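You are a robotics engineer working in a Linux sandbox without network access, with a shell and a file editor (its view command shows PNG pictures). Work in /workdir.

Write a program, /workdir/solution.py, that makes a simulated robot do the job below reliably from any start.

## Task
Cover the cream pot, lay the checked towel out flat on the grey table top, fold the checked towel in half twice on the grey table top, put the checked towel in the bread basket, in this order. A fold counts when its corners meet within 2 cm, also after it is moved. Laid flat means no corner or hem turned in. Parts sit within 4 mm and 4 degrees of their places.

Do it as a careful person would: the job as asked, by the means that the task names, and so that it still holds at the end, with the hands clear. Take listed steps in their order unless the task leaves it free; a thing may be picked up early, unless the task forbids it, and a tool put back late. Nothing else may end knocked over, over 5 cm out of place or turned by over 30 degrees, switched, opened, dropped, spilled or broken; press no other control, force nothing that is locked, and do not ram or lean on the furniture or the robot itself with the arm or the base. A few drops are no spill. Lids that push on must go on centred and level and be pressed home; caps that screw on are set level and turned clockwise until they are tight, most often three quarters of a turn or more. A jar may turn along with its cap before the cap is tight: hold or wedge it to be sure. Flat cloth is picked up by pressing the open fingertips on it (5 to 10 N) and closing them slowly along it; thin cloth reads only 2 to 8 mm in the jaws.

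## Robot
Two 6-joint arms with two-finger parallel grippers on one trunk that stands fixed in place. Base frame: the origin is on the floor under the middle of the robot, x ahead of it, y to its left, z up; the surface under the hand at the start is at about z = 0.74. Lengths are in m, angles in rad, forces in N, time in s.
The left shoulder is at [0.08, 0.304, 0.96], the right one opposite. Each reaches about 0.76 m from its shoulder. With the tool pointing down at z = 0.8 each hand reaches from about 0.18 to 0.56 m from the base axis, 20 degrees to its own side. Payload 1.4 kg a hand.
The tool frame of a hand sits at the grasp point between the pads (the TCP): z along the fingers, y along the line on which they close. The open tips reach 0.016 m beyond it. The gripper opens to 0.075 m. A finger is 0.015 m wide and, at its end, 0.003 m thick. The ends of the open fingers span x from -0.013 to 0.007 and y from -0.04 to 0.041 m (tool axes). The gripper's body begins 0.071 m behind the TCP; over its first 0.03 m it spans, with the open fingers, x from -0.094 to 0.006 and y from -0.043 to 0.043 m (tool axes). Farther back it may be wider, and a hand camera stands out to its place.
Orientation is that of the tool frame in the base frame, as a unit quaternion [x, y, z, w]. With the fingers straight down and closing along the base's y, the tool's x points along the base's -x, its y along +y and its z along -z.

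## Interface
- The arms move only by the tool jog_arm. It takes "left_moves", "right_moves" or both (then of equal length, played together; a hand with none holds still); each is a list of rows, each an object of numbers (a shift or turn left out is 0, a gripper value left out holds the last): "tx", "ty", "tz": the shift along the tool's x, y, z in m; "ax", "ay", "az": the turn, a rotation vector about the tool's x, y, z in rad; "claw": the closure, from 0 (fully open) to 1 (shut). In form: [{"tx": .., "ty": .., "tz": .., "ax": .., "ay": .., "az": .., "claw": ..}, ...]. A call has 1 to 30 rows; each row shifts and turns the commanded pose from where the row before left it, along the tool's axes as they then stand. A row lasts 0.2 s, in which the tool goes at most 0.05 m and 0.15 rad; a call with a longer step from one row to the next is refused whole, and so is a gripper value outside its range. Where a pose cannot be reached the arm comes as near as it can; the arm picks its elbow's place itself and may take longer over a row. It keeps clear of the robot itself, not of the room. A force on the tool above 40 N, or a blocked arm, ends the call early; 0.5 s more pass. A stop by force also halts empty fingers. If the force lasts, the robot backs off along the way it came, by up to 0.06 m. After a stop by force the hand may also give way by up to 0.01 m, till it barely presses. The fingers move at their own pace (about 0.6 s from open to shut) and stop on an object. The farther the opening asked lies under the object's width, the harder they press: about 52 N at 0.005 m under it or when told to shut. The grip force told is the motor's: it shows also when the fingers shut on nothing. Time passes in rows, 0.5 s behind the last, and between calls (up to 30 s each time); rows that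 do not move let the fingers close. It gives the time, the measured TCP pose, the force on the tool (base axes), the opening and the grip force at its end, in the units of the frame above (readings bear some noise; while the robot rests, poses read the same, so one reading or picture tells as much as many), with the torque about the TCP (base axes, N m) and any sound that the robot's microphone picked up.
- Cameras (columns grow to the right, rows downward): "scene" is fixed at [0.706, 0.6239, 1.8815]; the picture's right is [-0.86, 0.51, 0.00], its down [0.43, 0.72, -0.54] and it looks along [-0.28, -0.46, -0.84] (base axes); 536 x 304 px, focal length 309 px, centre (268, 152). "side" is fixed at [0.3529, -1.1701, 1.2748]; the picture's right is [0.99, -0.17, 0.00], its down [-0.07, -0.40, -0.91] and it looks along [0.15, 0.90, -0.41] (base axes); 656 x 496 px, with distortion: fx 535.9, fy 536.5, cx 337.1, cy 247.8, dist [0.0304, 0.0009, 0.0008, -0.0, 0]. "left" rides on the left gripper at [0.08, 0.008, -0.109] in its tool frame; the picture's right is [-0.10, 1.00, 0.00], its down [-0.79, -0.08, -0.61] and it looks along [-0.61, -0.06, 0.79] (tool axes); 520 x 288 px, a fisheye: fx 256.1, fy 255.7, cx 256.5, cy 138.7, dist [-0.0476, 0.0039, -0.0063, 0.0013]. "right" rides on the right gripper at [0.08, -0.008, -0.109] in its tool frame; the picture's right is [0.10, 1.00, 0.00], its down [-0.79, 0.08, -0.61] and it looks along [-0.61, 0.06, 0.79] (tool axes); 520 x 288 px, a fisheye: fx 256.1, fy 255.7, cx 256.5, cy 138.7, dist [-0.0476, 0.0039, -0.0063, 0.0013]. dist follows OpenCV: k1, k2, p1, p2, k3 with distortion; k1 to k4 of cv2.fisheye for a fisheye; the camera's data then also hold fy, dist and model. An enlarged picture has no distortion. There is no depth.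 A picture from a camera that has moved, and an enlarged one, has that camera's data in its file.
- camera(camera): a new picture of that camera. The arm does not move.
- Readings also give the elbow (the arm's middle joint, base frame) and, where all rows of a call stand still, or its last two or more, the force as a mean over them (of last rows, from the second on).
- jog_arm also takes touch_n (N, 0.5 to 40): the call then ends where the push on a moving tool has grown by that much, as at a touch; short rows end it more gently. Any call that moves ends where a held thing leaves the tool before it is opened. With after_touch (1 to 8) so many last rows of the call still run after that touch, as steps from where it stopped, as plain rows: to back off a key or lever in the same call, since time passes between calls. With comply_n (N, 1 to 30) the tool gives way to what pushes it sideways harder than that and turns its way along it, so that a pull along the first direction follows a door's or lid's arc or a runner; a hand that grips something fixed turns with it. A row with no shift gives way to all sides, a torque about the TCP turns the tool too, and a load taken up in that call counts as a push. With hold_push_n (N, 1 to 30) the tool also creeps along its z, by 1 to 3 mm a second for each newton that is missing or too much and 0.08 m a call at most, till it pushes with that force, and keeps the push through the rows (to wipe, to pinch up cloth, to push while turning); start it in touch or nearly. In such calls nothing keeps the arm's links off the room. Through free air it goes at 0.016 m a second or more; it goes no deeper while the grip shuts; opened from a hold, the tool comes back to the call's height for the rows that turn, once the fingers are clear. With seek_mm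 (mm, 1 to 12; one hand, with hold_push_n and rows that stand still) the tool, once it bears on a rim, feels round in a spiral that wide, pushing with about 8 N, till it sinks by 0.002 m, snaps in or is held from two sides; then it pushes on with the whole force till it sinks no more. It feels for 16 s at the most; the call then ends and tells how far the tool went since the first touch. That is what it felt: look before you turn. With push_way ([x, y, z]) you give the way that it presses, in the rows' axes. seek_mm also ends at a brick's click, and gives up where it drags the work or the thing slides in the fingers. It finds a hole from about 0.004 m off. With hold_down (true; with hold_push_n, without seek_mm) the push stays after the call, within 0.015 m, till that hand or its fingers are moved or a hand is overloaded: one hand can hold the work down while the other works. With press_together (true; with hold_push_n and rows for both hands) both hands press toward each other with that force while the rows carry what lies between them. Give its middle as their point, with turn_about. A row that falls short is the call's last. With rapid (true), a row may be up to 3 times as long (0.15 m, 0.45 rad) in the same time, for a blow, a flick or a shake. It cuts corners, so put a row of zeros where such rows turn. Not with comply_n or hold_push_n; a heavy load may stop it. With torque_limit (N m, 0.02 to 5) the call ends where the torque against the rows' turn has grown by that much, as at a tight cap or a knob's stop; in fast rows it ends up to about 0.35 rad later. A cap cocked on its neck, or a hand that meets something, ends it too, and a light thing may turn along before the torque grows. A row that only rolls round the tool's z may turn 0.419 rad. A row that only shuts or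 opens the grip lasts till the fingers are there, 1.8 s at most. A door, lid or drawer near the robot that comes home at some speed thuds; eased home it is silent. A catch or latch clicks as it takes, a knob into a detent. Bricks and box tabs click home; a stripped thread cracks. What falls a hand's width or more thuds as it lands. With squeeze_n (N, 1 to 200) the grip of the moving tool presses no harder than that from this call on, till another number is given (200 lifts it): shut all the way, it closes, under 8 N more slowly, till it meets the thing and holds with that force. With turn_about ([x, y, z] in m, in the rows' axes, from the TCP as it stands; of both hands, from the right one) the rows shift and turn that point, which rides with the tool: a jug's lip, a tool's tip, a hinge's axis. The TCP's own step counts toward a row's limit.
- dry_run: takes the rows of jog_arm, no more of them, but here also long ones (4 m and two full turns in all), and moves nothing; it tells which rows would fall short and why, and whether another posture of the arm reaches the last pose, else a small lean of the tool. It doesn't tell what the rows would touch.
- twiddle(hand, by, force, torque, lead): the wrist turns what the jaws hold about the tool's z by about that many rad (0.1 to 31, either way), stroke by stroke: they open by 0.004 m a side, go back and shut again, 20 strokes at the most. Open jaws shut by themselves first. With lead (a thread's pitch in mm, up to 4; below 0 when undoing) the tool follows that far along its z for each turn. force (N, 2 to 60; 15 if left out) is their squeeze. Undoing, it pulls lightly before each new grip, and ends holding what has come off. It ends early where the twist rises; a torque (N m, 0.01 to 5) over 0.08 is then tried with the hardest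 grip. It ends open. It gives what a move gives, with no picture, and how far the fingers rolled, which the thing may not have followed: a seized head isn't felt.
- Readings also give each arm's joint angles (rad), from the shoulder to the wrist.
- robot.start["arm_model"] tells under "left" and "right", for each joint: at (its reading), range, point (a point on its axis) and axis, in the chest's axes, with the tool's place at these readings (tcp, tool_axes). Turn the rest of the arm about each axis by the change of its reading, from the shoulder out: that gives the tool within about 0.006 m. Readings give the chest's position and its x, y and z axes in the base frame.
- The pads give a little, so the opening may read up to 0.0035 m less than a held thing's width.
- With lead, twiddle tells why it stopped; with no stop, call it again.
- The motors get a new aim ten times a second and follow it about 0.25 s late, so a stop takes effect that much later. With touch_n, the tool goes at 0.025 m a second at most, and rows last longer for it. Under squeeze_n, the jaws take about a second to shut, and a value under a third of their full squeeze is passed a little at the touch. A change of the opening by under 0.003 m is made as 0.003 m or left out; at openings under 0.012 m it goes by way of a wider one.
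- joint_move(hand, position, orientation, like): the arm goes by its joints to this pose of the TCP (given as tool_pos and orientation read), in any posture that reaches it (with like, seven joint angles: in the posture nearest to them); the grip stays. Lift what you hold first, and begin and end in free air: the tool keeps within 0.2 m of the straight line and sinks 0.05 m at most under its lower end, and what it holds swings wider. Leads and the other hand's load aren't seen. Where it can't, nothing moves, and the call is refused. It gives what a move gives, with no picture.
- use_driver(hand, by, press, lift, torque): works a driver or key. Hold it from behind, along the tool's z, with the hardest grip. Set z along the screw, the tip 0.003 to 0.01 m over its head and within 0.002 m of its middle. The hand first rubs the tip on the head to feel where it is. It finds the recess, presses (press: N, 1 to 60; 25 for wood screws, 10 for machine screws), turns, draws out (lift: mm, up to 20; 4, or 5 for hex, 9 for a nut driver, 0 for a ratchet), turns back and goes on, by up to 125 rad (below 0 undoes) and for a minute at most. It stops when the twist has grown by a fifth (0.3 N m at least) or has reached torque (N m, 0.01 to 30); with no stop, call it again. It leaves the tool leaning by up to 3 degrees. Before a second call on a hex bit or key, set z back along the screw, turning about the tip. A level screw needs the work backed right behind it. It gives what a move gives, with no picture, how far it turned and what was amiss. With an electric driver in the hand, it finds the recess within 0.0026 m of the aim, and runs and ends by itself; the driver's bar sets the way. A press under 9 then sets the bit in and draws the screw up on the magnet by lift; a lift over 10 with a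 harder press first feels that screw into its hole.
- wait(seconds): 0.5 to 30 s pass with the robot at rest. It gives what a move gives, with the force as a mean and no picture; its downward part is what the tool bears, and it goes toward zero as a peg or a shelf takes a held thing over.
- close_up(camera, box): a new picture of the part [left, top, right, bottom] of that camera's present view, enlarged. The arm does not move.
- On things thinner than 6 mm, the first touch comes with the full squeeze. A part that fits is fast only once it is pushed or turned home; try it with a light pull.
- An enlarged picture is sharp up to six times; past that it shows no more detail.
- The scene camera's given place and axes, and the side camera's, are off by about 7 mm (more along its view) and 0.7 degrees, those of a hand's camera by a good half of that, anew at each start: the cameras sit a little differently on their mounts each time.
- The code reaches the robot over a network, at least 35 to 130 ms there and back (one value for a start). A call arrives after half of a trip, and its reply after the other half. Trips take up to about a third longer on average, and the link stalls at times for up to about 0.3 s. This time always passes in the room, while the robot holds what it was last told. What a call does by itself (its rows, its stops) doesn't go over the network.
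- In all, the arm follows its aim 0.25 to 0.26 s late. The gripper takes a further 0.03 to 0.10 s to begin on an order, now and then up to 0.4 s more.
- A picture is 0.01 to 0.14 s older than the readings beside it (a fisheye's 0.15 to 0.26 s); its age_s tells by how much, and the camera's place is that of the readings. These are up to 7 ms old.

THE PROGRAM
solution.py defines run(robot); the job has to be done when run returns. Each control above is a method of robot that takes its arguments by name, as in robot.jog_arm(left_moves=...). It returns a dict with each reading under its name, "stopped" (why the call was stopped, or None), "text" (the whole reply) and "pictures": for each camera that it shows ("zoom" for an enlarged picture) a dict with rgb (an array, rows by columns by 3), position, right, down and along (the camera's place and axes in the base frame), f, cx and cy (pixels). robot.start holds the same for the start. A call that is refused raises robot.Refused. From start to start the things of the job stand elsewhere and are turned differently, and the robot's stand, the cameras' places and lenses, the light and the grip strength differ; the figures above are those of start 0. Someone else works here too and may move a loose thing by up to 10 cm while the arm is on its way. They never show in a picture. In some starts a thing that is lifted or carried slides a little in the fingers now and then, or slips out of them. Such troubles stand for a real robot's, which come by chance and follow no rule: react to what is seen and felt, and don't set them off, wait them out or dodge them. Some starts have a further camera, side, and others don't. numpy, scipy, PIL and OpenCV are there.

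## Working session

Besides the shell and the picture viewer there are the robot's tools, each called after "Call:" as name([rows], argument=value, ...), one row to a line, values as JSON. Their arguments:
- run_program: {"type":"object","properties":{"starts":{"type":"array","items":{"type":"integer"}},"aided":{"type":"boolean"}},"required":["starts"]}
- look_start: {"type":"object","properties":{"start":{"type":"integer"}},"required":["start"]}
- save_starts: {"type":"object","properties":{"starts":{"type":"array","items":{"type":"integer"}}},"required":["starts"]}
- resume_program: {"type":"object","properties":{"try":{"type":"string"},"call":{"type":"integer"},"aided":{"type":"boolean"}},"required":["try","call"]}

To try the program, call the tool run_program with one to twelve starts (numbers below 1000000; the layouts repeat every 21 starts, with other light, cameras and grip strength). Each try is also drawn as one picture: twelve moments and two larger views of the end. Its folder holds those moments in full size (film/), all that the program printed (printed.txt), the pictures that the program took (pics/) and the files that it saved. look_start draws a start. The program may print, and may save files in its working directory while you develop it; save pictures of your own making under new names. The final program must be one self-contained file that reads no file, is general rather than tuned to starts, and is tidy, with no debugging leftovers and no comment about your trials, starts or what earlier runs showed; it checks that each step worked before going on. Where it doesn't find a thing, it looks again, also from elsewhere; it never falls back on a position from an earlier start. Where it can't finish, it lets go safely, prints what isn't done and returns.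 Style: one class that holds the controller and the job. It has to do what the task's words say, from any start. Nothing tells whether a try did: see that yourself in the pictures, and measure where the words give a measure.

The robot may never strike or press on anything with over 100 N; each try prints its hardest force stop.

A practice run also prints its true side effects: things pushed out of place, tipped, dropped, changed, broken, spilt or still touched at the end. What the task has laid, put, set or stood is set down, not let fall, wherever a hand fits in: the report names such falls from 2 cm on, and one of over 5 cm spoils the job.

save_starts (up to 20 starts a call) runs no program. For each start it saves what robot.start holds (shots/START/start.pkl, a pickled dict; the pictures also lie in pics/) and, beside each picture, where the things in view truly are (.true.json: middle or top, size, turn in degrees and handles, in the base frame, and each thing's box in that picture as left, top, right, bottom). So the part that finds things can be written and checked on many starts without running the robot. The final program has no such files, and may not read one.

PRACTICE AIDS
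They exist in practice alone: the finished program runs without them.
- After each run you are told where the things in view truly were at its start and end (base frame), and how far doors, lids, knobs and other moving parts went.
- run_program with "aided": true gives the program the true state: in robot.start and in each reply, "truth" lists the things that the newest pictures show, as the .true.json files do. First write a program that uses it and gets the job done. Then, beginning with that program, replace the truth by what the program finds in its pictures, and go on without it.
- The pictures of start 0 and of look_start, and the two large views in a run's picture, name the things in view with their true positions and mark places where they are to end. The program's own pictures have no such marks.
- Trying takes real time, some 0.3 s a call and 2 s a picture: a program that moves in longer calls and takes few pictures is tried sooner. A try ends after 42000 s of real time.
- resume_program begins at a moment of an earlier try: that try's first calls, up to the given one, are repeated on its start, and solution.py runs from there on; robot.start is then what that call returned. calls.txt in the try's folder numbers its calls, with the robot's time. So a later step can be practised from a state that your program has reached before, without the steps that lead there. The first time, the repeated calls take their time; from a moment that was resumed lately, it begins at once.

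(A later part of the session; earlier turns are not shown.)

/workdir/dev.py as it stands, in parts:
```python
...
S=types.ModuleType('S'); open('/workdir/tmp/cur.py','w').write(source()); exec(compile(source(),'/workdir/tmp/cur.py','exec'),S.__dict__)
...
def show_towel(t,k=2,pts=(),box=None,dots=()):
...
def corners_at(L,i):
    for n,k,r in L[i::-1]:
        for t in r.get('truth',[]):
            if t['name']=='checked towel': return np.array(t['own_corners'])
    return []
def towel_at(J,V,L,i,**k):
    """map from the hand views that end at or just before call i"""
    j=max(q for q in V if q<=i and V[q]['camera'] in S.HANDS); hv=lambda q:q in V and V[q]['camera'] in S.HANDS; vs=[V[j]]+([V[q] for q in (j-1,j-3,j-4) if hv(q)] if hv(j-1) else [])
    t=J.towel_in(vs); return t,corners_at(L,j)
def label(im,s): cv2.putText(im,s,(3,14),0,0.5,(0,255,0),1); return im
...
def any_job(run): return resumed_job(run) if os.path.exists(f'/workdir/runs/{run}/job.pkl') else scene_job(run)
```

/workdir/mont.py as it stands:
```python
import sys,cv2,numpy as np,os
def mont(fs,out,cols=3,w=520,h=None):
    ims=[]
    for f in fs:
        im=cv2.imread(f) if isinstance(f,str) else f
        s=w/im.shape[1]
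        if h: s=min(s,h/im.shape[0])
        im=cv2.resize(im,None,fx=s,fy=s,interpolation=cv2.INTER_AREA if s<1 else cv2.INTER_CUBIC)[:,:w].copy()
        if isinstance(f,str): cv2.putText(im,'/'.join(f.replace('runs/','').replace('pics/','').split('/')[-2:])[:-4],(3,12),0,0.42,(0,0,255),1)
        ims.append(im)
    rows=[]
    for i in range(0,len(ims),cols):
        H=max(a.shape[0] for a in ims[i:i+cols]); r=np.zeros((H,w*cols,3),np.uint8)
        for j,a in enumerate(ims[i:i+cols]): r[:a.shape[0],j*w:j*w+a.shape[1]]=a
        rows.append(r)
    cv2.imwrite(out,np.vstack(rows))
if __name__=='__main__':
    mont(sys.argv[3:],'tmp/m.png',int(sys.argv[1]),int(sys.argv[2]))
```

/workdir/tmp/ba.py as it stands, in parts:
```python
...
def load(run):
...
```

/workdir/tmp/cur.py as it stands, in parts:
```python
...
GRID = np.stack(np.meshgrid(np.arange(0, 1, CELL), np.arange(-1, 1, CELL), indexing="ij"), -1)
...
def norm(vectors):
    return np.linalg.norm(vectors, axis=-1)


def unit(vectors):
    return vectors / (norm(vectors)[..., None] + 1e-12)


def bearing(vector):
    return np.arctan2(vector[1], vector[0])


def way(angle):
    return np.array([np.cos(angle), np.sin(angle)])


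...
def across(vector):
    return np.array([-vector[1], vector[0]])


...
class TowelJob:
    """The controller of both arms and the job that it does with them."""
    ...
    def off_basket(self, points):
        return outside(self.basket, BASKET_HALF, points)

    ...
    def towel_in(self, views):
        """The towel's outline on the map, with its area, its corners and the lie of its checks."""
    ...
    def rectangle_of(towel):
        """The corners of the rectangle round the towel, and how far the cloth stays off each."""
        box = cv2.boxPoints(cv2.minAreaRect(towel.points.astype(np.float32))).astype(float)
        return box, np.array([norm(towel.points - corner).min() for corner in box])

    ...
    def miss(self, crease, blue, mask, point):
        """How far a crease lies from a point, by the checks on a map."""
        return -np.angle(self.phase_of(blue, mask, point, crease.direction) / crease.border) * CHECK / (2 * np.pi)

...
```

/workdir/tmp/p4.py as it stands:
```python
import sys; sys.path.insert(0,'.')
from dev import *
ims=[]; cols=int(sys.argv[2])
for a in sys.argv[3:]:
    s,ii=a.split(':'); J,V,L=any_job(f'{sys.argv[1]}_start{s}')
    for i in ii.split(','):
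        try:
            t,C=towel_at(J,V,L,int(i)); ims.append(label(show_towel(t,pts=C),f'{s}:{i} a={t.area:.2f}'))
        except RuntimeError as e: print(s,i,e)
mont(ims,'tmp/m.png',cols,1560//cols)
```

```bash
cd /workdir; for f in runs/067_start{153,155,156,157,158,160,166}/out.txt; do echo $f $(grep -m1 layout $f); grep -E "shot2 (aside|gripped|tilted|hangs|drawn)|FOLDED 0.2" $f | sed -n '1,40p' | grep -v "at \[\[.*\]\] \[\[.*\], \[.*\]\]$" | cut -c1-230 | head -9; done
```

```text
runs/067_start153/out.txt [0 0s 0r] layout 6
[535 851s 6337r] shot2 aside gaps [[9, -11, 4], [-14, -20, 32], [10, -435, -19], [13, 444, -9]] at [[445, -171, 754], [435, 264, 773], [449, 284, 741], [436, -160, 750]] [[325, 56, 773]]
[555 876s 6589r] shot2 hangs gaps [[16, -6, 6], [-53, 17, 0], [67, -22, 11], [2, -1, -5]] at [[474, 568, 826], [407, 590, 815], [460, 573, 815], [458, 574, 820]] [[358, 534, 1011]]
[559 885s 6689r] shot2 drawn gaps [[3, -5, -1], [-12, -16, 29], [17, 9, -31], [-2, 2, 1]] at [[541, 267, 741], [524, 258, 772], [536, 274, 743], [538, 272, 742]] [[435, 78, 769]]
[568 894s 6743r] FOLDED 0.266 [15.9 10.4] WORST 20 GAP [[4, -5, -1], [-12, -16, 29], [18, 8, -31], [-2, 3, 1]]
runs/067_start155/out.txt [0 0s 0r] layout 8
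[274 421s 2937r] shot2 aside gaps [[3, -4, 2], [-3, -3, 2], [13, -459, 0], [-7, 458, 0]] at [[410, -273, 743], [397, 186, 743], [400, 189, 741], [407, -269, 741]] [[288, -43, 768]]
[293 449s 3244r] shot2 hangs gaps [[5, -2, 9], [-3, 0, 5], [21, -26, 3], [-13, 24, 1]] at [[420, 278, 815], [399, 304, 812], [402, 304, 807], [415, 280, 806]] [[317, 274, 1013]]
[296 455s 3341r] shot2 drawn gaps [[2, -6, -2], [0, -6, 0], [5, 0, -5], [-3, 0, 3]] at [[485, 108, 741], [480, 108, 746], [480, 114, 746], [483, 114, 743]] [[381, -83, 768]]
[305 466s 3400r] FOLDED 0.263 [ 8.  16.6] WORST 8 GAP [[2, -6, -2], [0, -6, 1], [5, 0, -5], [-3, 0, 2]]
[323 498s 3561r] shot2 drawn gaps [[3, -7, 3], [-1, 0, 5], [10, -9, -2], [-6, 2, 0]] at [[717, -521, 748], [707, -512, 750], [708, -512, 745], [714, -514, 745]] [[564, -591, 875]]
[326 501s 3603r] shot2 drawn gaps [[-13, 2, 0], [50, 108, 10], [-74, -108, -10], [11, 2, 0]] at [[513, -878, 741], [587, -770, 751], [537, -878, 741], [526, -880, 741]] [[490, -771, 899]]
[329 505s 3705r] shot2 drawn gaps [[-8, -2, -3], [9, 112, 3], [-20, -121, -7], [3, 7, 1]] at [[483, -810, 751], [503, -689, 758], [494, -801, 755], [491, -808, 754]] [[326, -690, 768]]
[334 511s 3770r] FOLDED 0.283 [19.1 18.6] WORST 122 GAP [[-9, -1, -2], [5, 113, 4], [-16, -121, -7], [2, 7, 1]]
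[572 889s 6173r] shot2 aside gaps [[-2, 5, 7], [8, 3, 5], [3, 456, 0], [-13, -454, 2]] at [[413, 189, 749], [410, -267, 749], [402, -270, 744], [415, 184, 742]] [[297, -47, 766]]
runs/067_start156/out.txt [0 0s 0r] layout 9
[438 692s 5008r] shot2 aside gaps [[4, 1, 2], [3, -6, 6], [-10, -447, -1], [11, 454, -3]] at [[441, -174, 752], [451, 273, 753], [448, 279, 747], [437, -175, 750]] [[327, 51, 768]]
[458 717s 5232r] shot2 hangs gaps [[-8, 1, 3], [-3, 2, 12], [5, -22, -1], [-10, 21, -8]] at [[455, 539, 816], [450, 561, 817], [453, 559, 805], [463, 538, 813]] [[367, 529, 1011]]
[462 725s 5300r] shot2 drawn gaps [[7, -13, 4], [0, -11, 7], [10, -4, -14], [-3, 2, 11]] at [[535, 262, 745], [525, 266, 759], [525, 277, 752], [528, 275, 741]] [[436, 76, 771]]
[471 734s 5337r] FOLDED 0.263 [12.9 13.6] WORST 19 GAP [[7, -13, 4], [0, -12, 6], [10, -4, -14], [-3, 3, 12]]
[489 764s 5473r] shot2 drawn gaps [[7, -14, 2], [0, -6, 8], [10, -14, -15], [-3, 6, 9]] at [[708, -256, 743], [698, -242, 758], [698, -236, 750], [701, -242, 741]] [[574, -311, 880]]
[492 767s 5518r] shot2 drawn gaps [[-11, -11, 0], [-8, -3, 6], [-4, -11, -16], [1, 3, 10]] at [[622, -528, 741], [626, -517, 757], [634, -514, 751], [633, -517, 741]] [[512, -490, 887]]
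[495 770s 5561r] shot2 drawn gaps [[-9, -5, 2], [-8, 2, 7], [-6, -13, -17], [5, 6, 12]] at [[497, -531, 748], [503, -518, 765], [511, -520, 758], [506, -526, 746]] [[340, -422, 779]]
[500 776s 5606r] FOLDED 0.278 [15.4 17. ] WORST 18 GAP [[-9, -5, 2], [-9, 2, 7], [-5, -13, -17], [5, 6, 12]]
runs/067_start157/out.txt [0 0s 0r] layout 10
[271 428s 2695r] shot2 aside gaps [[6, -3, 6], [9, -2, 0], [-15, -451, 5], [12, 450, 1]] at [[443, -175, 747], [458, 276, 742], [449, 278, 742], [437, -172, 741]] [[324, 47, 767]]
[290 453s 3059r] shot2 hangs gaps [[26, -23, 17], [-2, 7, 12], [26, -37, 4], [2, 7, 1]] at [[484, 533, 833], [458, 570, 829], [460, 563, 817], [458, 556, 816]] [[362, 525, 1010]]
[294 462s 3177r] shot2 drawn gaps [[10, -8, -3], [4, -11, 0], [5, 2, -5], [1, 1, 2]] at [[540, 267, 742], [535, 265, 747], [531, 276, 747], [530, 275, 745]] [[434, 81, 762]]
[302 472s 3218r] FOLDED 0.267 [10.6 16.4] WORST 13 GAP [[10, -7, -3], [4, -11, 1], [5, 2, -6], [1, 2, 2]]
[320 503s 3438r] shot2 drawn gaps [[13, -3, -1], [6, -4, 1], [8, -2, -4], [-1, 3, 2]] at [[630, -164, 741], [622, -162, 745], [616, -158, 744], [617, -161, 742]] [[541, -278, 876]]
[323 506s 3483r] shot2 drawn gaps [[-4, -12, 1], [-3, -4, 3], [-4, -9, -3], [3, 1, 1]] at [[680, -512, 742], [684, -503, 745], [687, -499, 742], [684, -500, 741]] [[566, -474, 896]]
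[326 510s 3528r] shot2 drawn gaps [[-3, -8, -1], [-4, -1, 1], [-1, -11, -3], [2, 4, 1]] at [[580, -511, 749], [581, -500, 752], [585, -499, 751], [583, -503, 750]] [[380, -482, 774]]
[331 516s 3569r] FOLDED 0.276 [12.1 15.5] WORST 13 GAP [[-3, -8, -1], [-4, -1, 1], [-1, -11, -3], [2, 4, 1]]
runs/067_start158/out.txt [0 0s 0r] layout 11
[262 414s 2642r] shot2 aside gaps [[0, -4, 1], [3, -5, 0], [-12, -455, 0], [9, 456, 1]] at [[449, -174, 742], [461, 281, 742], [458, 286, 742], [449, -170, 741]] [[332, 55, 773]]
[283 446s 3021r] shot2 hangs gaps [[4, 3, 18], [-12, 6, 6], [24, -8, 12], [-8, 5, 0]] at [[438, 497, 833], [414, 505, 821], [426, 499, 815], [434, 494, 815]] [[357, 434, 1012]]
[286 452s 3111r] shot2 drawn gaps [[7, -11, -1], [-1, -12, -1], [11, -2, -4], [-3, 3, 4]] at [[546, 260, 742], [535, 262, 746], [536, 274, 747], [539, 271, 743]] [[434, 77, 771]]
[295 463s 3181r] FOLDED 0.272 [15.1 13.7] WORST 16 GAP [[7, -11, -1], [-2, -11, -1], [12, -2, -4], [-3, 2, 4]]
[313 496s 3446r] shot2 drawn gaps [[12, -7, 0], [2, -7, 2], [15, -2, -6], [-5, 2, 4]] at [[651, -298, 741], [636, -296, 747], [634, -289, 745], [639, -291, 741]] [[560, -402, 877]]
[316 499s 3493r] shot2 drawn gaps [[-13, -8, 0], [-6, 1, 6], [-10, -14, -6], [3, 5, 0]] at [[636, -675, 741], [646, -661, 747], [652, -662, 741], [649, -667, 741]] [[553, -601, 898]]
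[319 502s 3548r] shot2 drawn gaps [[-7, -6, 0], [-6, 2, 2], [-1, -14, -4], [0, 6, 2]] at [[558, -634, 749], [559, -620, 753], [565, -622, 751], [565, -628, 749]] [[370, -582, 773]]
[324 509s 3584r] FOLDED 0.285 [17.2 19.8] WORST 14 GAP [[-6, -6, 0], [-6, 2, 2], [-1, -14, -4], [1, 6, 2]]
runs/067_start160/out.txt [0 0s 0r] layout 13
[279 429s 2637r] shot2 aside gaps [[1, -2, 3], [5, -1, 0], [-11, -457, -3], [7, 456, 6]] at [[412, -183, 744], [423, 274, 747], [418, 275, 747], [411, -181, 741]] [[288, 47, 772]]
[299 455s 3138r] shot2 hangs gaps [[58, -34, 24], [-73, -25, -2], [142, -23, 21], [-11, 14, 5]] at [[432, 514, 829], [290, 537, 808], [363, 562, 810], [374, 548, 805]] [[307, 484, 1008]]
[303 463s 3275r] shot2 drawn gaps [[7, -12, 3], [3, -7, -2], [0, -4, -3], [4, -1, 8]] at [[498, 263, 745], [498, 267, 748], [495, 274, 750], [491, 275, 742]] [[385, 80, 770]]
[312 473s 3364r] FOLDED 0.258 [11.1  4.6] WORST 15 GAP [[7, -13, 3], [3, -7, -2], [0, -4, -3], [4, -2, 8]]
[577 923s 6456r] shot2 aside gaps [[1, -4, 4], [6, -1, 2], [-10, -453, -4], [5, 450, 6]] at [[418, -180, 745], [428, 273, 749], [422, 274, 747], [417, -176, 741]] [[292, 47, 771]]
[595 946s 6735r] shot2 hangs gaps [[39, -46, 19], [-71, 8, -3], [113, -65, 19], [-3, 11, 3]] at [[441, 493, 828], [328, 558, 809], [399, 550, 812], [402, 539, 809]] [[307, 486, 1008]]
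[599 954s 6807r] shot2 drawn gaps [[5, -9, -2], [4, -8, 5], [-1, -1, -11], [2, 0, 4]] at [[493, 266, 743], [494, 267, 754], [490, 275, 749], [488, 275, 745]] [[384, 78, 769]]
[608 965s 6860r] FOLDED 0.258 [13.8  5.2] WORST 11 GAP [[5, -9, -1], [4, -9, 5], [-1, 0, -10], [2, 0, 4]]
[626 996s 7061r] shot2 drawn gaps [[7, -9, 2], [1, 2, 7], [4, -14, -9], [2, 3, 4]] at [[672, -269, 743], [668, -255, 752], [667, -257, 745], [665, -260, 741]] [[560, -340, 876]]
runs/067_start166/out.txt [0 0s 0r] layout 19
[261 403s 2628r] shot2 aside gaps [[3, 1, 1], [3, 0, 4], [-11, -446, -3], [11, 447, 0]] at [[413, -173, 742], [424, 273, 745], [421, 273, 741], [410, -174, 741]] [[290, 49, 771]]
[282 430s 2990r] shot2 hangs gaps [[-15, -25, 16], [20, 20, 13], [-34, -65, 8], [-1, 20, -5]] at [[392, 404, 828], [426, 469, 820], [406, 449, 807], [407, 429, 812]] [[315, 483, 1008]]
[286 438s 3097r] shot2 drawn gaps [[2, -9, 1], [1, -3, 5], [7, -9, -5], [-6, 3, 1]] at [[500, 261, 745], [493, 270, 750], [492, 273, 745], [498, 270, 744]] [[390, 77, 768]]
[295 448s 3152r] FOLDED 0.262 [15.1  7. ] WORST 15 GAP [[2, -9, 0], [1, -4, 6], [7, -9, -6], [-6, 4, 0]]
[313 481s 3400r] shot2 drawn gaps [[5, -11, 2], [1, 0, 4], [11, -14, -2], [-7, 3, 0]] at [[656, -329, 743], [645, -315, 745], [644, -315, 741], [651, -318, 741]] [[534, -388, 880]]
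[316 484s 3451r] shot2 drawn gaps [[-11, -6, 0], [1, -1, 1], [-13, -14, -1], [1, 9, 0]] at [[570, -628, 741], [583, -614, 742], [582, -613, 741], [581, -622, 741]] [[483, -573, 903]]
[319 487s 3508r] shot2 drawn gaps [[-10, -2, 0], [-1, 1, 6], [-14, -15, -5], [5, 12, -1]] at [[467, -612, 749], [481, -597, 754], [482, -598, 748], [477, -610, 749]] [[307, -515, 775]]
[324 494s 3554r] FOLDED 0.286 [21.7 17.7] WORST 21 GAP [[-10, -2, 0], [-2, 1, 6], [-13, -15, -5], [5, 12, -1]]
```

```bash
cd /workdir; ls runs | tail -45 | tr '\n' ' '; ls runs/067_start166; head -5 runs/067_start166/calls.txt | cut -c1-300; ls runs/067_start166/pics | head -8
```

```text
045_start106 046_start106 047_start106 048_start106 049_start106 050_start106 051_start106 052_start106 053_start106 054_start106 055_start106 056_start106 057_start106 058_start106 059_start106 060_start106 061_start126 061_start128 061_start130 061_start131 061_start133 061_start136 061_start138 061_start141 061_start142 061_start143 061_start145 061_start146 062_start142 063_start142 064_start143 065_start143 066_start143 067_start147 067_start148 067_start150 067_start153 067_start155 067_start156 067_start157 067_start158 067_start160 067_start161 067_start165 067_start166 calls.txt
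film
film.png
job.pkl
log.pkl
out.txt
pics
printed.txt
solution.py
1 3.0 s jog_arm
2 3.1 s camera
3 3.3 s camera
4 6.5 s jog_arm
5 6.7 s camera
000_left.json
000_left.png
000_right.json
000_right.png
000_scene.json
000_scene.png
000_side.json
000_side.png
```

```bash
cd /workdir; cat > tmp/bk.py <<'EOF'
import sys,re; sys.path.insert(0,'.')
from dev import *
ims=[]
for d in sorted(glob.glob('runs/06[17]_start*'))if not sys.argv[1:] else sorted(glob.glob(f'runs/{sys.argv[1]}_start*')):
    T=open(d+'/out.txt').read().split('\n'); J=None
    for n,l in enumerate(T):
        if 'in basket' not in l: continue
        if J is None: J,V,L=any_job(d[5:])
        i=int(l[1:].split()[0]); j=max(q for q in V if q<=i and V[q]['camera']=='right')
        B=[t for n_,k,r in L[:i+1] for t in r.get('truth',[]) if t['name']=='basket'][-1]; b=np.r_[B['top'][:2],np.radians(B['yaw']+90)]; b[2]=(b[2]+np.pi/2)%np.pi-np.pi/2
        t=J.towel_in([V[j]]); C=corners_at(L,i); R=np.c_[S.way(b[2]),S.across(S.way(b[2]))]
        box=(J.rectangle_of(t)[0]-b[:2])@R; box=box[np.lexsort((box[:,1]>0,box[:,0]>0))]
        print(d[5:],b.round(2),'box',(box*1000).round().astype(int).tolist(),'C',(np.c_[(C[:,:2]-b[:2])@R,C[:,2]-.74]*1000).round().astype(int).tolist())
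        ims.append(label(show_towel(t,k=2,pts=C,box=[b[:2]-.19,b[:2]+.19]),d[5:]))
mont(ims,'tmp/m.png',5,312)
EOF
OMP_NUM_THREADS=1 python3 tmp/bk.py
```

```text
061_start128 [ 0.48 -0.5  -0.1 ] box [[-146, -83], [-130, 92], [105, -105], [120, 70]] C [[91, -97, 6], [101, -90, 13], [102, -93, 7], [100, -92, 6]]
061_start130 [ 0.4  -0.69  0.3 ] box [[-148, -109], [-130, 80], [109, -133], [126, 56]] C [[102, -112, 13], [108, -102, 13], [102, -99, 26], [92, -112, 14]]
061_start131 [ 0.44 -0.52  0.02] box [[-143, -91], [-132, 90], [106, -107], [117, 74]] C [[96, -101, 10], [98, -89, 10], [98, -94, 11], [88, -101, 7]]
061_start133 [ 0.45 -0.52  0.05] box [[-137, -70], [-112, 103], [109, -106], [134, 68]] C [[90, -98, 6], [98, -90, 12], [100, -94, 8], [97, -92, 6]]
061_start138 [ 0.37 -0.44  0.14] box [[-146, -79], [-129, 96], [106, -104], [123, 71]] C [[94, -102, 6], [98, -95, 13], [103, -94, 13], [102, -95, 12]]
061_start141 [ 0.3 -0.4  0. ] box [[-150, -92], [-132, 89], [94, -116], [112, 65]] C [[92, -108, 10], [95, -98, 11], [92, -102, 13], [82, -111, 6]]
061_start142 [ 0.44 -0.32 -0.35] box [[-147, -74], [-120, 103], [104, -111], [130, 66]] C [[97, -98, 10], [100, -90, 10], [96, -103, 17], [91, -101, 6]]
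061_start143 [ 0.44 -0.59 -0.23] box [[-138, -94], [-126, 93], [116, -111], [129, 76]] C [[102, -96, 8], [110, -51, 9], [107, -83, 15], [100, -96, 7]]
061_start146 [ 0.41 -0.45  0.05] box [[-141, -88], [-131, 96], [113, -101], [122, 83]] C [[110, -95, 7], [114, -79, 11], [109, -87, 15], [102, -96, 6]]
067_start155 [ 0.4  -0.69 -0.1 ] box [[-136, -102], [-118, 81], [116, -127], [134, 56]] C [[95, -108, 11], [98, 14, 18], [105, -99, 14], [104, -106, 13]]
067_start156 [ 0.41 -0.42 -0.05] box [[-143, -88], [-130, 92], [108, -107], [122, 73]] C [[91, -102, 8], [96, -89, 25], [105, -91, 18], [100, -97, 6]]
067_start157 [ 0.44 -0.45  0.4 ] box [[-142, -87], [-128, 90], [108, -107], [122, 70]] C [[96, -103, 9], [102, -93, 12], [106, -94, 11], [102, -97, 10]]
067_start158 [ 0.44 -0.56  0.23] box [[-144, -88], [-133, 94], [110, -104], [121, 78]] C [[98, -96, 9], [102, -83, 13], [107, -86, 11], [105, -92, 9]]
067_start160 [ 0.39 -0.45 -0.1 ] box [[-150, -73], [-128, 102], [104, -106], [126, 69]] C [[85, -101, 10], [95, -96, 24], [98, -95, 15], [95, -97, 9]]
067_start166 [ 0.38 -0.51  0.02] box [[-151, -91], [-137, 96], [101, -109], [115, 77]] C [[85, -101, 9], [99, -86, 14], [101, -87, 8], [95, -99, 9]]
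```

View /workdir/tmp/m.png

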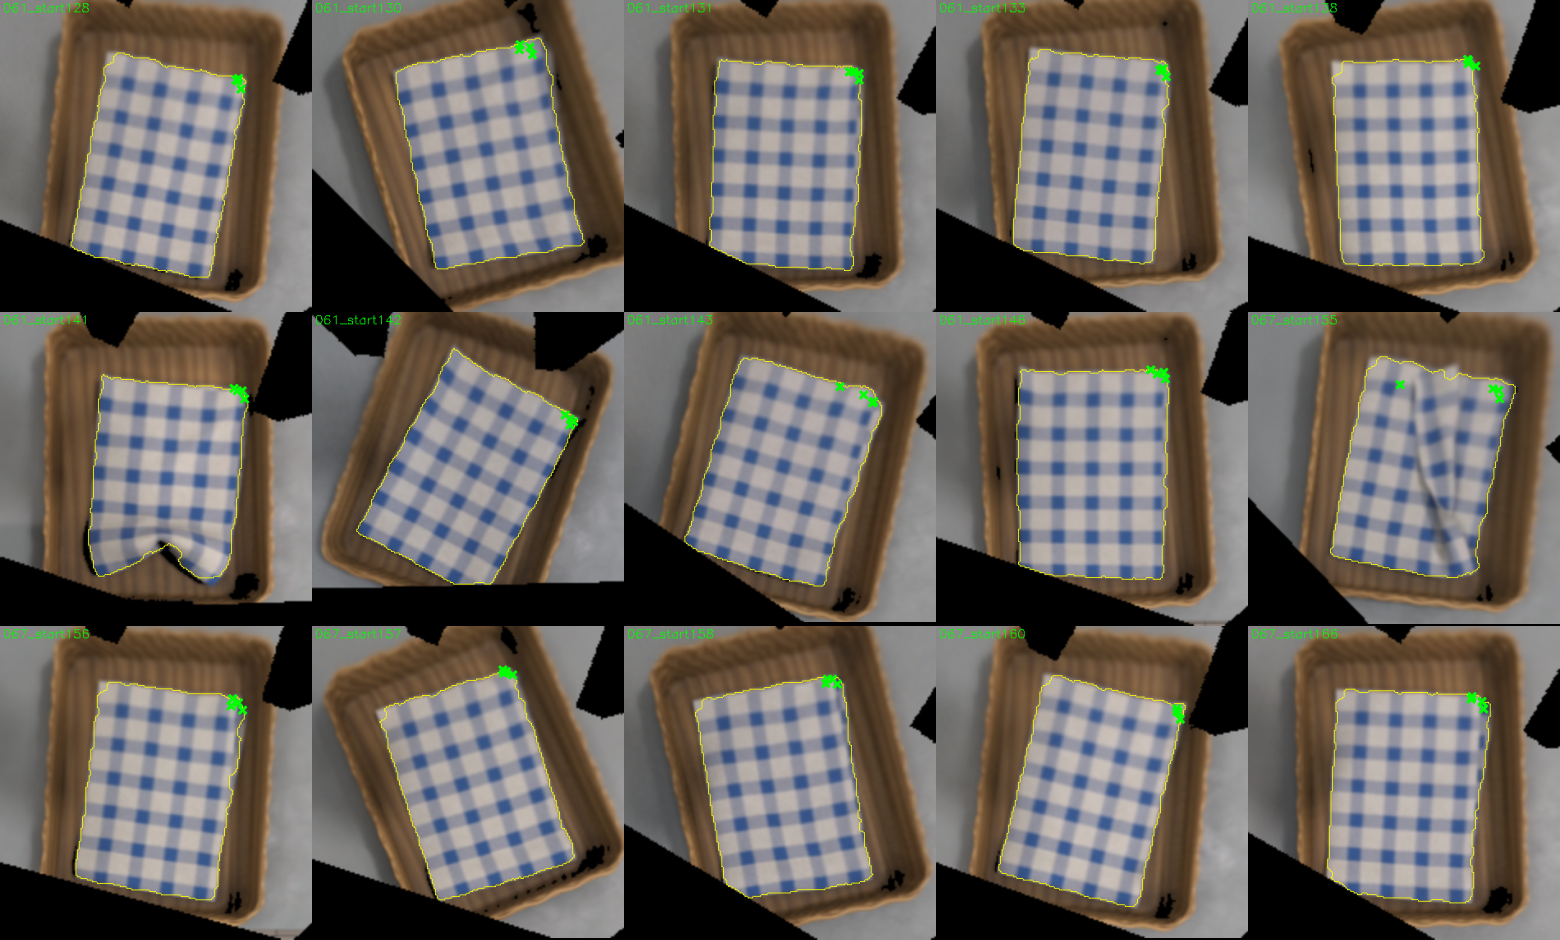

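```bash
cd /workdir; cat > tmp/bk2.py <<'EOF'
import sys,re; sys.path.insert(0,'.')
from dev import *
O=[]
for d in sorted(glob.glob('runs/06[17]_start*')):
    T=open(d+'/out.txt').read().split('\n'); J=None
    for n,l in enumerate(T):
        if 'FOLDED' not in l: continue
        if J is None: J,V,L=any_job(d[5:])
        i=int(l[1:].split()[0]); t,C=towel_at(J,V,L,i)
        O.append(dict(run=d[5:],i=i,t=t,C=corners_at(L,i),line=l,basket=J.off_basket(t.points.mean(0))<0,turn=J.table_turn))
pickle.dump(O,open('tmp/fo.pkl','wb'))
EOF
OMP_NUM_THREADS=1 python3 tmp/bk2.py; cat > tmp/bk3.py <<'EOF'
import sys,re; sys.path.insert(0,'.')
from dev import *
O=pickle.load(open('tmp/fo.pkl','rb')); rows=[]
for o in O:
    t,C=o['t'],o['C']; box,miss=S.TowelJob.rectangle_of(t); sides=sorted(box[1:3]-box[:2],key=S.norm); two=t.area<.4
    ex=np.array([S.norm(s) for s in sides])-([.165,.235] if two else [.165,.47])
    m=S.ndimage.binary_erosion(t.mask,iterations=3); b=t.blue[m]-t.blue[m].mean(); P=S.GRID[m]
    co=[max(abs((b*np.exp(-2j*np.pi*(P@S.way(S.bearing(s)+da))/per)).mean()) for da in np.arange(-3,4)*.015 for per in (.0385,.039,.0395,.04,.0405))/b.std() for s in sides]
    D=S.norm(C[:,None]-C); prs=((0,3),(1,2),(0,1),(2,3)) if two else None
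    g=max(D[a,b] for a,b in prs) if two else np.sort(D,1)[:,1].max()
    k=S.norm(box-C[:,:2].mean(0)).argmin()
    rows.append((two,o['basket'],g,'%s:%d 3D %3.0f ex %s miss %s k %2.0f coh %.2f %.2f area %.3f'%(o['run'],o['i'],g*1000,(ex*1000).round(),(miss*1000).round(),miss[k]*1000,*co,t.area)))
for r in sorted(rows): print(r[0],r[1],r[3])
EOF
OMP_NUM_THREADS=1 python3 tmp/bk3.py
```

```text
False False 061_start141:217 3D   5 ex [17.  6.] miss [10. 10. 10. 15.] k 15 coh 0.41 0.38 area 0.526
False False 061_start146:206 3D   5 ex [17. 17.] miss [ 8.  9. 12. 12.] k 12 coh 0.41 0.42 area 0.539
False False 067_start166:247 3D   5 ex [10. 13.] miss [ 6.  7.  7. 13.] k  7 coh 0.43 0.43 area 0.526
False False 067_start158:247 3D   6 ex [11. 18.] miss [ 6.  6. 17. 16.] k  6 coh 0.40 0.42 area 0.521
False False 067_start155:261 3D   6 ex [ 9. 18.] miss [ 7.  4. 23. 16.] k 23 coh 0.39 0.40 area 0.522
False False 061_start128:331 3D   7 ex [11. 10.] miss [ 7.  8.  6. 13.] k  6 coh 0.41 0.42 area 0.520
False False 061_start133:341 3D   7 ex [ 7. 21.] miss [13.  5.  7.  8.] k  8 coh 0.42 0.40 area 0.530
False False 067_start160:267 3D   7 ex [ 9. 11.] miss [ 4.  3.  6. 13.] k  3 coh 0.43 0.43 area 0.527
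False False 067_start160:554 3D   7 ex [ 9. 12.] miss [ 4.  6.  6. 14.] k  6 coh 0.43 0.43 area 0.521
False False 061_start142:205 3D   8 ex [15. 11.] miss [ 7. 11. 11.  7.] k 11 coh 0.41 0.41 area 0.532
False False 061_start131:211 3D   8 ex [14. 18.] miss [10.  6.  9. 13.] k  9 coh 0.42 0.42 area 0.534
False False 067_start156:417 3D   9 ex [11. 18.] miss [ 6. 11. 13. 11.] k 11 coh 0.41 0.41 area 0.524
False False 067_start157:255 3D  10 ex [11. 18.] miss [ 7.  3.  6. 19.] k  6 coh 0.43 0.40 area 0.527
False False 061_start130:340 3D  11 ex [14. 10.] miss [ 6. 10. 11.  7.] k 11 coh 0.43 0.41 area 0.534
False False 067_start155:558 3D  11 ex [ 7. 18.] miss [11. 10.  4.  6.] k  4 coh 0.42 0.42 area 0.526
False False 061_start138:389 3D  12 ex [10. 15.] miss [ 7.  6. 13. 14.] k  6 coh 0.42 0.42 area 0.518
False False 061_start143:386 3D  36 ex [17. 12.] miss [ 7. 14. 16.  6.] k 16 coh 0.41 0.41 area 0.538
False False 067_start153:519 3D  41 ex [11. 10.] miss [14.  6.  6. 12.] k  6 coh 0.42 0.42 area 0.527
True False 067_start155:305 3D   7 ex [ 8. 17.] miss [11.  9.  8.  6.] k  8 coh 0.44 0.43 area 0.264
True False 067_start160:608 3D  11 ex [15.  7.] miss [ 9. 10. 13.  5.] k 13 coh 0.44 0.37 area 0.257
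True False 067_start157:302 3D  13 ex [ 9. 18.] miss [10.  8. 11.  5.] k 11 coh 0.42 0.41 area 0.268
True False 061_start138:434 3D  13 ex [12. 13.] miss [12. 10.  8.  6.] k  8 coh 0.43 0.42 area 0.265
True False 067_start166:295 3D  13 ex [16.  8.] miss [10. 10.  8. 11.] k  8 coh 0.44 0.41 area 0.263
True False 067_start158:295 3D  13 ex [16. 12.] miss [13.  8.  9. 10.] k  9 coh 0.42 0.40 area 0.270
True False 067_start160:312 3D  15 ex [12.  4.] miss [8. 6. 9. 5.] k  9 coh 0.43 0.37 area 0.258
True False 061_start128:376 3D  15 ex [11.  7.] miss [ 8.  6.  8. 19.] k  8 coh 0.43 0.42 area 0.257
True False 061_start130:386 3D  16 ex [16.  1.] miss [ 9.  8.  8. 15.] k  8 coh 0.44 0.39 area 0.256
True False 061_start133:407 3D  17 ex [10. 16.] miss [ 6.  8. 11.  8.] k 11 coh 0.44 0.43 area 0.265
True False 061_start146:251 3D  17 ex [16. 11.] miss [ 9.  7.  8. 16.] k  8 coh 0.44 0.42 area 0.270
True False 067_start156:471 3D  18 ex [14. 14.] miss [10. 12. 12. 11.] k 12 coh 0.43 0.42 area 0.264
True False 061_start141:263 3D  21 ex [18. -2.] miss [ 8.  4. 15.  9.] k 15 coh 0.43 0.22 area 0.256
True False 061_start131:253 3D  23 ex [17. 15.] miss [10. 10. 13. 10.] k 13 coh 0.43 0.42 area 0.271
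True False 061_start142:252 3D  34 ex [19. 11.] miss [ 7.  9. 18. 10.] k 18 coh 0.42 0.37 area 0.266
True False 067_start153:568 3D  37 ex [15. 13.] miss [13. 10. 12.  5.] k 12 coh 0.42 0.35 area 0.268
True False 061_start143:432 3D  44 ex [17. 11.] miss [ 9.  9. 11. 10.] k 11 coh 0.43 0.42 area 0.273
True True 067_start157:331 3D  11 ex [12. 15.] miss [ 8.  6.  9. 13.] k  9 coh 0.41 0.43 area 0.276
True True 061_start138:463 3D  12 ex [11. 19.] miss [11.  7.  8. 13.] k  8 coh 0.41 0.42 area 0.275
True True 061_start133:435 3D  13 ex [10. 14.] miss [ 5.  8. 12. 10.] k  8 coh 0.41 0.42 area 0.273
True True 061_start131:282 3D  13 ex [16. 15.] miss [ 5. 10.  6. 21.] k 10 coh 0.42 0.42 area 0.279
True True 061_start128:405 3D  14 ex [10. 17.] miss [ 5.  6. 11.  9.] k  6 coh 0.41 0.42 area 0.275
True True 067_start158:324 3D  15 ex [17. 20.] miss [22.  8.  7. 12.] k  7 coh 0.41 0.41 area 0.285
True True 061_start141:293 3D  15 ex [17. 10.] miss [20.  9.  2. 17.] k  9 coh 0.40 0.37 area 0.256
True True 061_start142:282 3D  15 ex [15. 18.] miss [21.  6.  2.  4.] k  6 coh 0.41 0.41 area 0.282
True True 061_start146:280 3D  17 ex [19. 19.] miss [ 8.  7.  4. 16.] k  7 coh 0.41 0.41 area 0.290
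True True 067_start160:637 3D  18 ex [12. 21.] miss [ 6.  2. 12.  8.] k  2 coh 0.41 0.41 area 0.282
True True 061_start130:415 3D  20 ex [25. 23.] miss [10.  5.  6.  8.] k  6 coh 0.39 0.40 area 0.299
True True 067_start166:324 3D  20 ex [22. 18.] miss [13.  9. 10. 21.] k  9 coh 0.40 0.40 area 0.286
True True 067_start156:500 3D  22 ex [15. 17.] miss [11. 10. 12. 10.] k 10 coh 0.42 0.42 area 0.278
True True 061_start143:461 3D  46 ex [22. 20.] miss [11. 15. 12.  9.] k 15 coh 0.41 0.41 area 0.288
True True 067_start155:334 3D 122 ex [19. 19.] miss [16.  5. 14.  7.] k  5 coh 0.19 0.40 area 0.283
```

```bash
cd /workdir; cat > tmp/bk4.py <<'EOF'
import sys,re; sys.path.insert(0,'.')
from dev import *
O=pickle.load(open('tmp/fo.pkl','rb')); rows=[]
for o in O:
    t,C=o['t'],o['C']; box,miss=S.TowelJob.rectangle_of(t); sides=sorted(box[1:3]-box[:2],key=S.norm); two=t.area<.4
    if not two: continue
    m=S.ndimage.binary_erosion(t.mask,iterations=8); w=t.weave[m]; wa=(w*np.exp(-4j*S.bearing(sides[0]))).real
    b=t.blue[t.mask]-t.blue[t.mask].mean()
    co=[abs((b*np.exp(-2j*np.pi*(t.points@S.unit(s))/S.CHECK)).mean())/b.std() for s in sides]
    D=S.norm(C[:,None]-C); g=max(D[a,b] for a,b in ((0,3),(1,2),(0,1),(2,3)))
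    rows.append((o['basket'],g,'%s:%d 3D %3.0f weave %.2f p5 %.2f p1 %.2f coh %.2f %.2f'%(o['run'],o['i'],g*1000,abs(w.mean()),np.percentile(wa,5),np.percentile(wa,1),*co)))
for r in sorted(rows): print(r[0],r[2])
EOF
OMP_NUM_THREADS=1 python3 tmp/bk4.py; python3 tmp/p4.py 067 4 153:468,519,568 156:388,417,471 160:226,312 >/dev/null
```

```text
False 067_start155:305 3D   7 weave 0.81 p5 0.67 p1 0.52 coh 0.41 0.39
False 067_start160:608 3D  11 weave 0.83 p5 0.71 p1 0.67 coh 0.40 0.31
False 067_start157:302 3D  13 weave 0.79 p5 0.67 p1 0.55 coh 0.41 0.36
False 061_start138:434 3D  13 weave 0.83 p5 0.69 p1 0.47 coh 0.40 0.37
False 067_start166:295 3D  13 weave 0.83 p5 0.71 p1 0.59 coh 0.42 0.37
False 067_start158:295 3D  13 weave 0.81 p5 0.59 p1 0.35 coh 0.39 0.35
False 067_start160:312 3D  15 weave 0.82 p5 0.70 p1 0.60 coh 0.38 0.31
False 061_start128:376 3D  15 weave 0.83 p5 0.76 p1 0.65 coh 0.41 0.38
False 061_start130:386 3D  16 weave 0.81 p5 0.72 p1 0.67 coh 0.41 0.35
False 061_start133:407 3D  17 weave 0.84 p5 0.76 p1 0.64 coh 0.41 0.38
False 061_start146:251 3D  17 weave 0.81 p5 0.72 p1 0.64 coh 0.41 0.38
False 067_start156:471 3D  18 weave 0.80 p5 0.70 p1 0.62 coh 0.42 0.39
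False 061_start141:263 3D  21 weave 0.80 p5 0.69 p1 0.52 coh 0.39 0.14
False 061_start131:253 3D  23 weave 0.81 p5 0.68 p1 0.50 coh 0.40 0.38
False 061_start142:252 3D  34 weave 0.81 p5 0.64 p1 0.21 coh 0.39 0.32
False 067_start153:568 3D  37 weave 0.80 p5 0.63 p1 0.39 coh 0.38 0.29
False 061_start143:432 3D  44 weave 0.82 p5 0.71 p1 0.55 coh 0.40 0.41
True 067_start157:331 3D  11 weave 0.90 p5 0.83 p1 0.71 coh 0.39 0.35
True 061_start138:463 3D  12 weave 0.89 p5 0.82 p1 0.72 coh 0.40 0.34
True 061_start133:435 3D  13 weave 0.85 p5 0.76 p1 0.69 coh 0.39 0.35
True 061_start131:282 3D  13 weave 0.88 p5 0.77 p1 0.68 coh 0.38 0.34
True 061_start128:405 3D  14 weave 0.89 p5 0.85 p1 0.82 coh 0.40 0.34
True 067_start158:324 3D  15 weave 0.89 p5 0.77 p1 0.64 coh 0.37 0.32
True 061_start141:293 3D  15 weave 0.84 p5 0.45 p1 0.05 coh 0.34 0.33
True 061_start142:282 3D  15 weave 0.92 p5 0.87 p1 0.81 coh 0.37 0.33
True 061_start146:280 3D  17 weave 0.90 p5 0.81 p1 0.73 coh 0.37 0.31
True 067_start160:637 3D  18 weave 0.89 p5 0.83 p1 0.76 coh 0.39 0.31
True 061_start130:415 3D  20 weave 0.84 p5 0.75 p1 0.61 coh 0.33 0.30
True 067_start166:324 3D  20 weave 0.89 p5 0.69 p1 0.49 coh 0.37 0.30
True 067_start156:500 3D  22 weave 0.89 p5 0.78 p1 0.56 coh 0.39 0.33
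True 061_start143:461 3D  46 weave 0.84 p5 0.70 p1 0.46 coh 0.37 0.33
True 067_start155:334 3D 122 weave 0.68 p5 0.14 p1 0.04 coh 0.15 0.32
```

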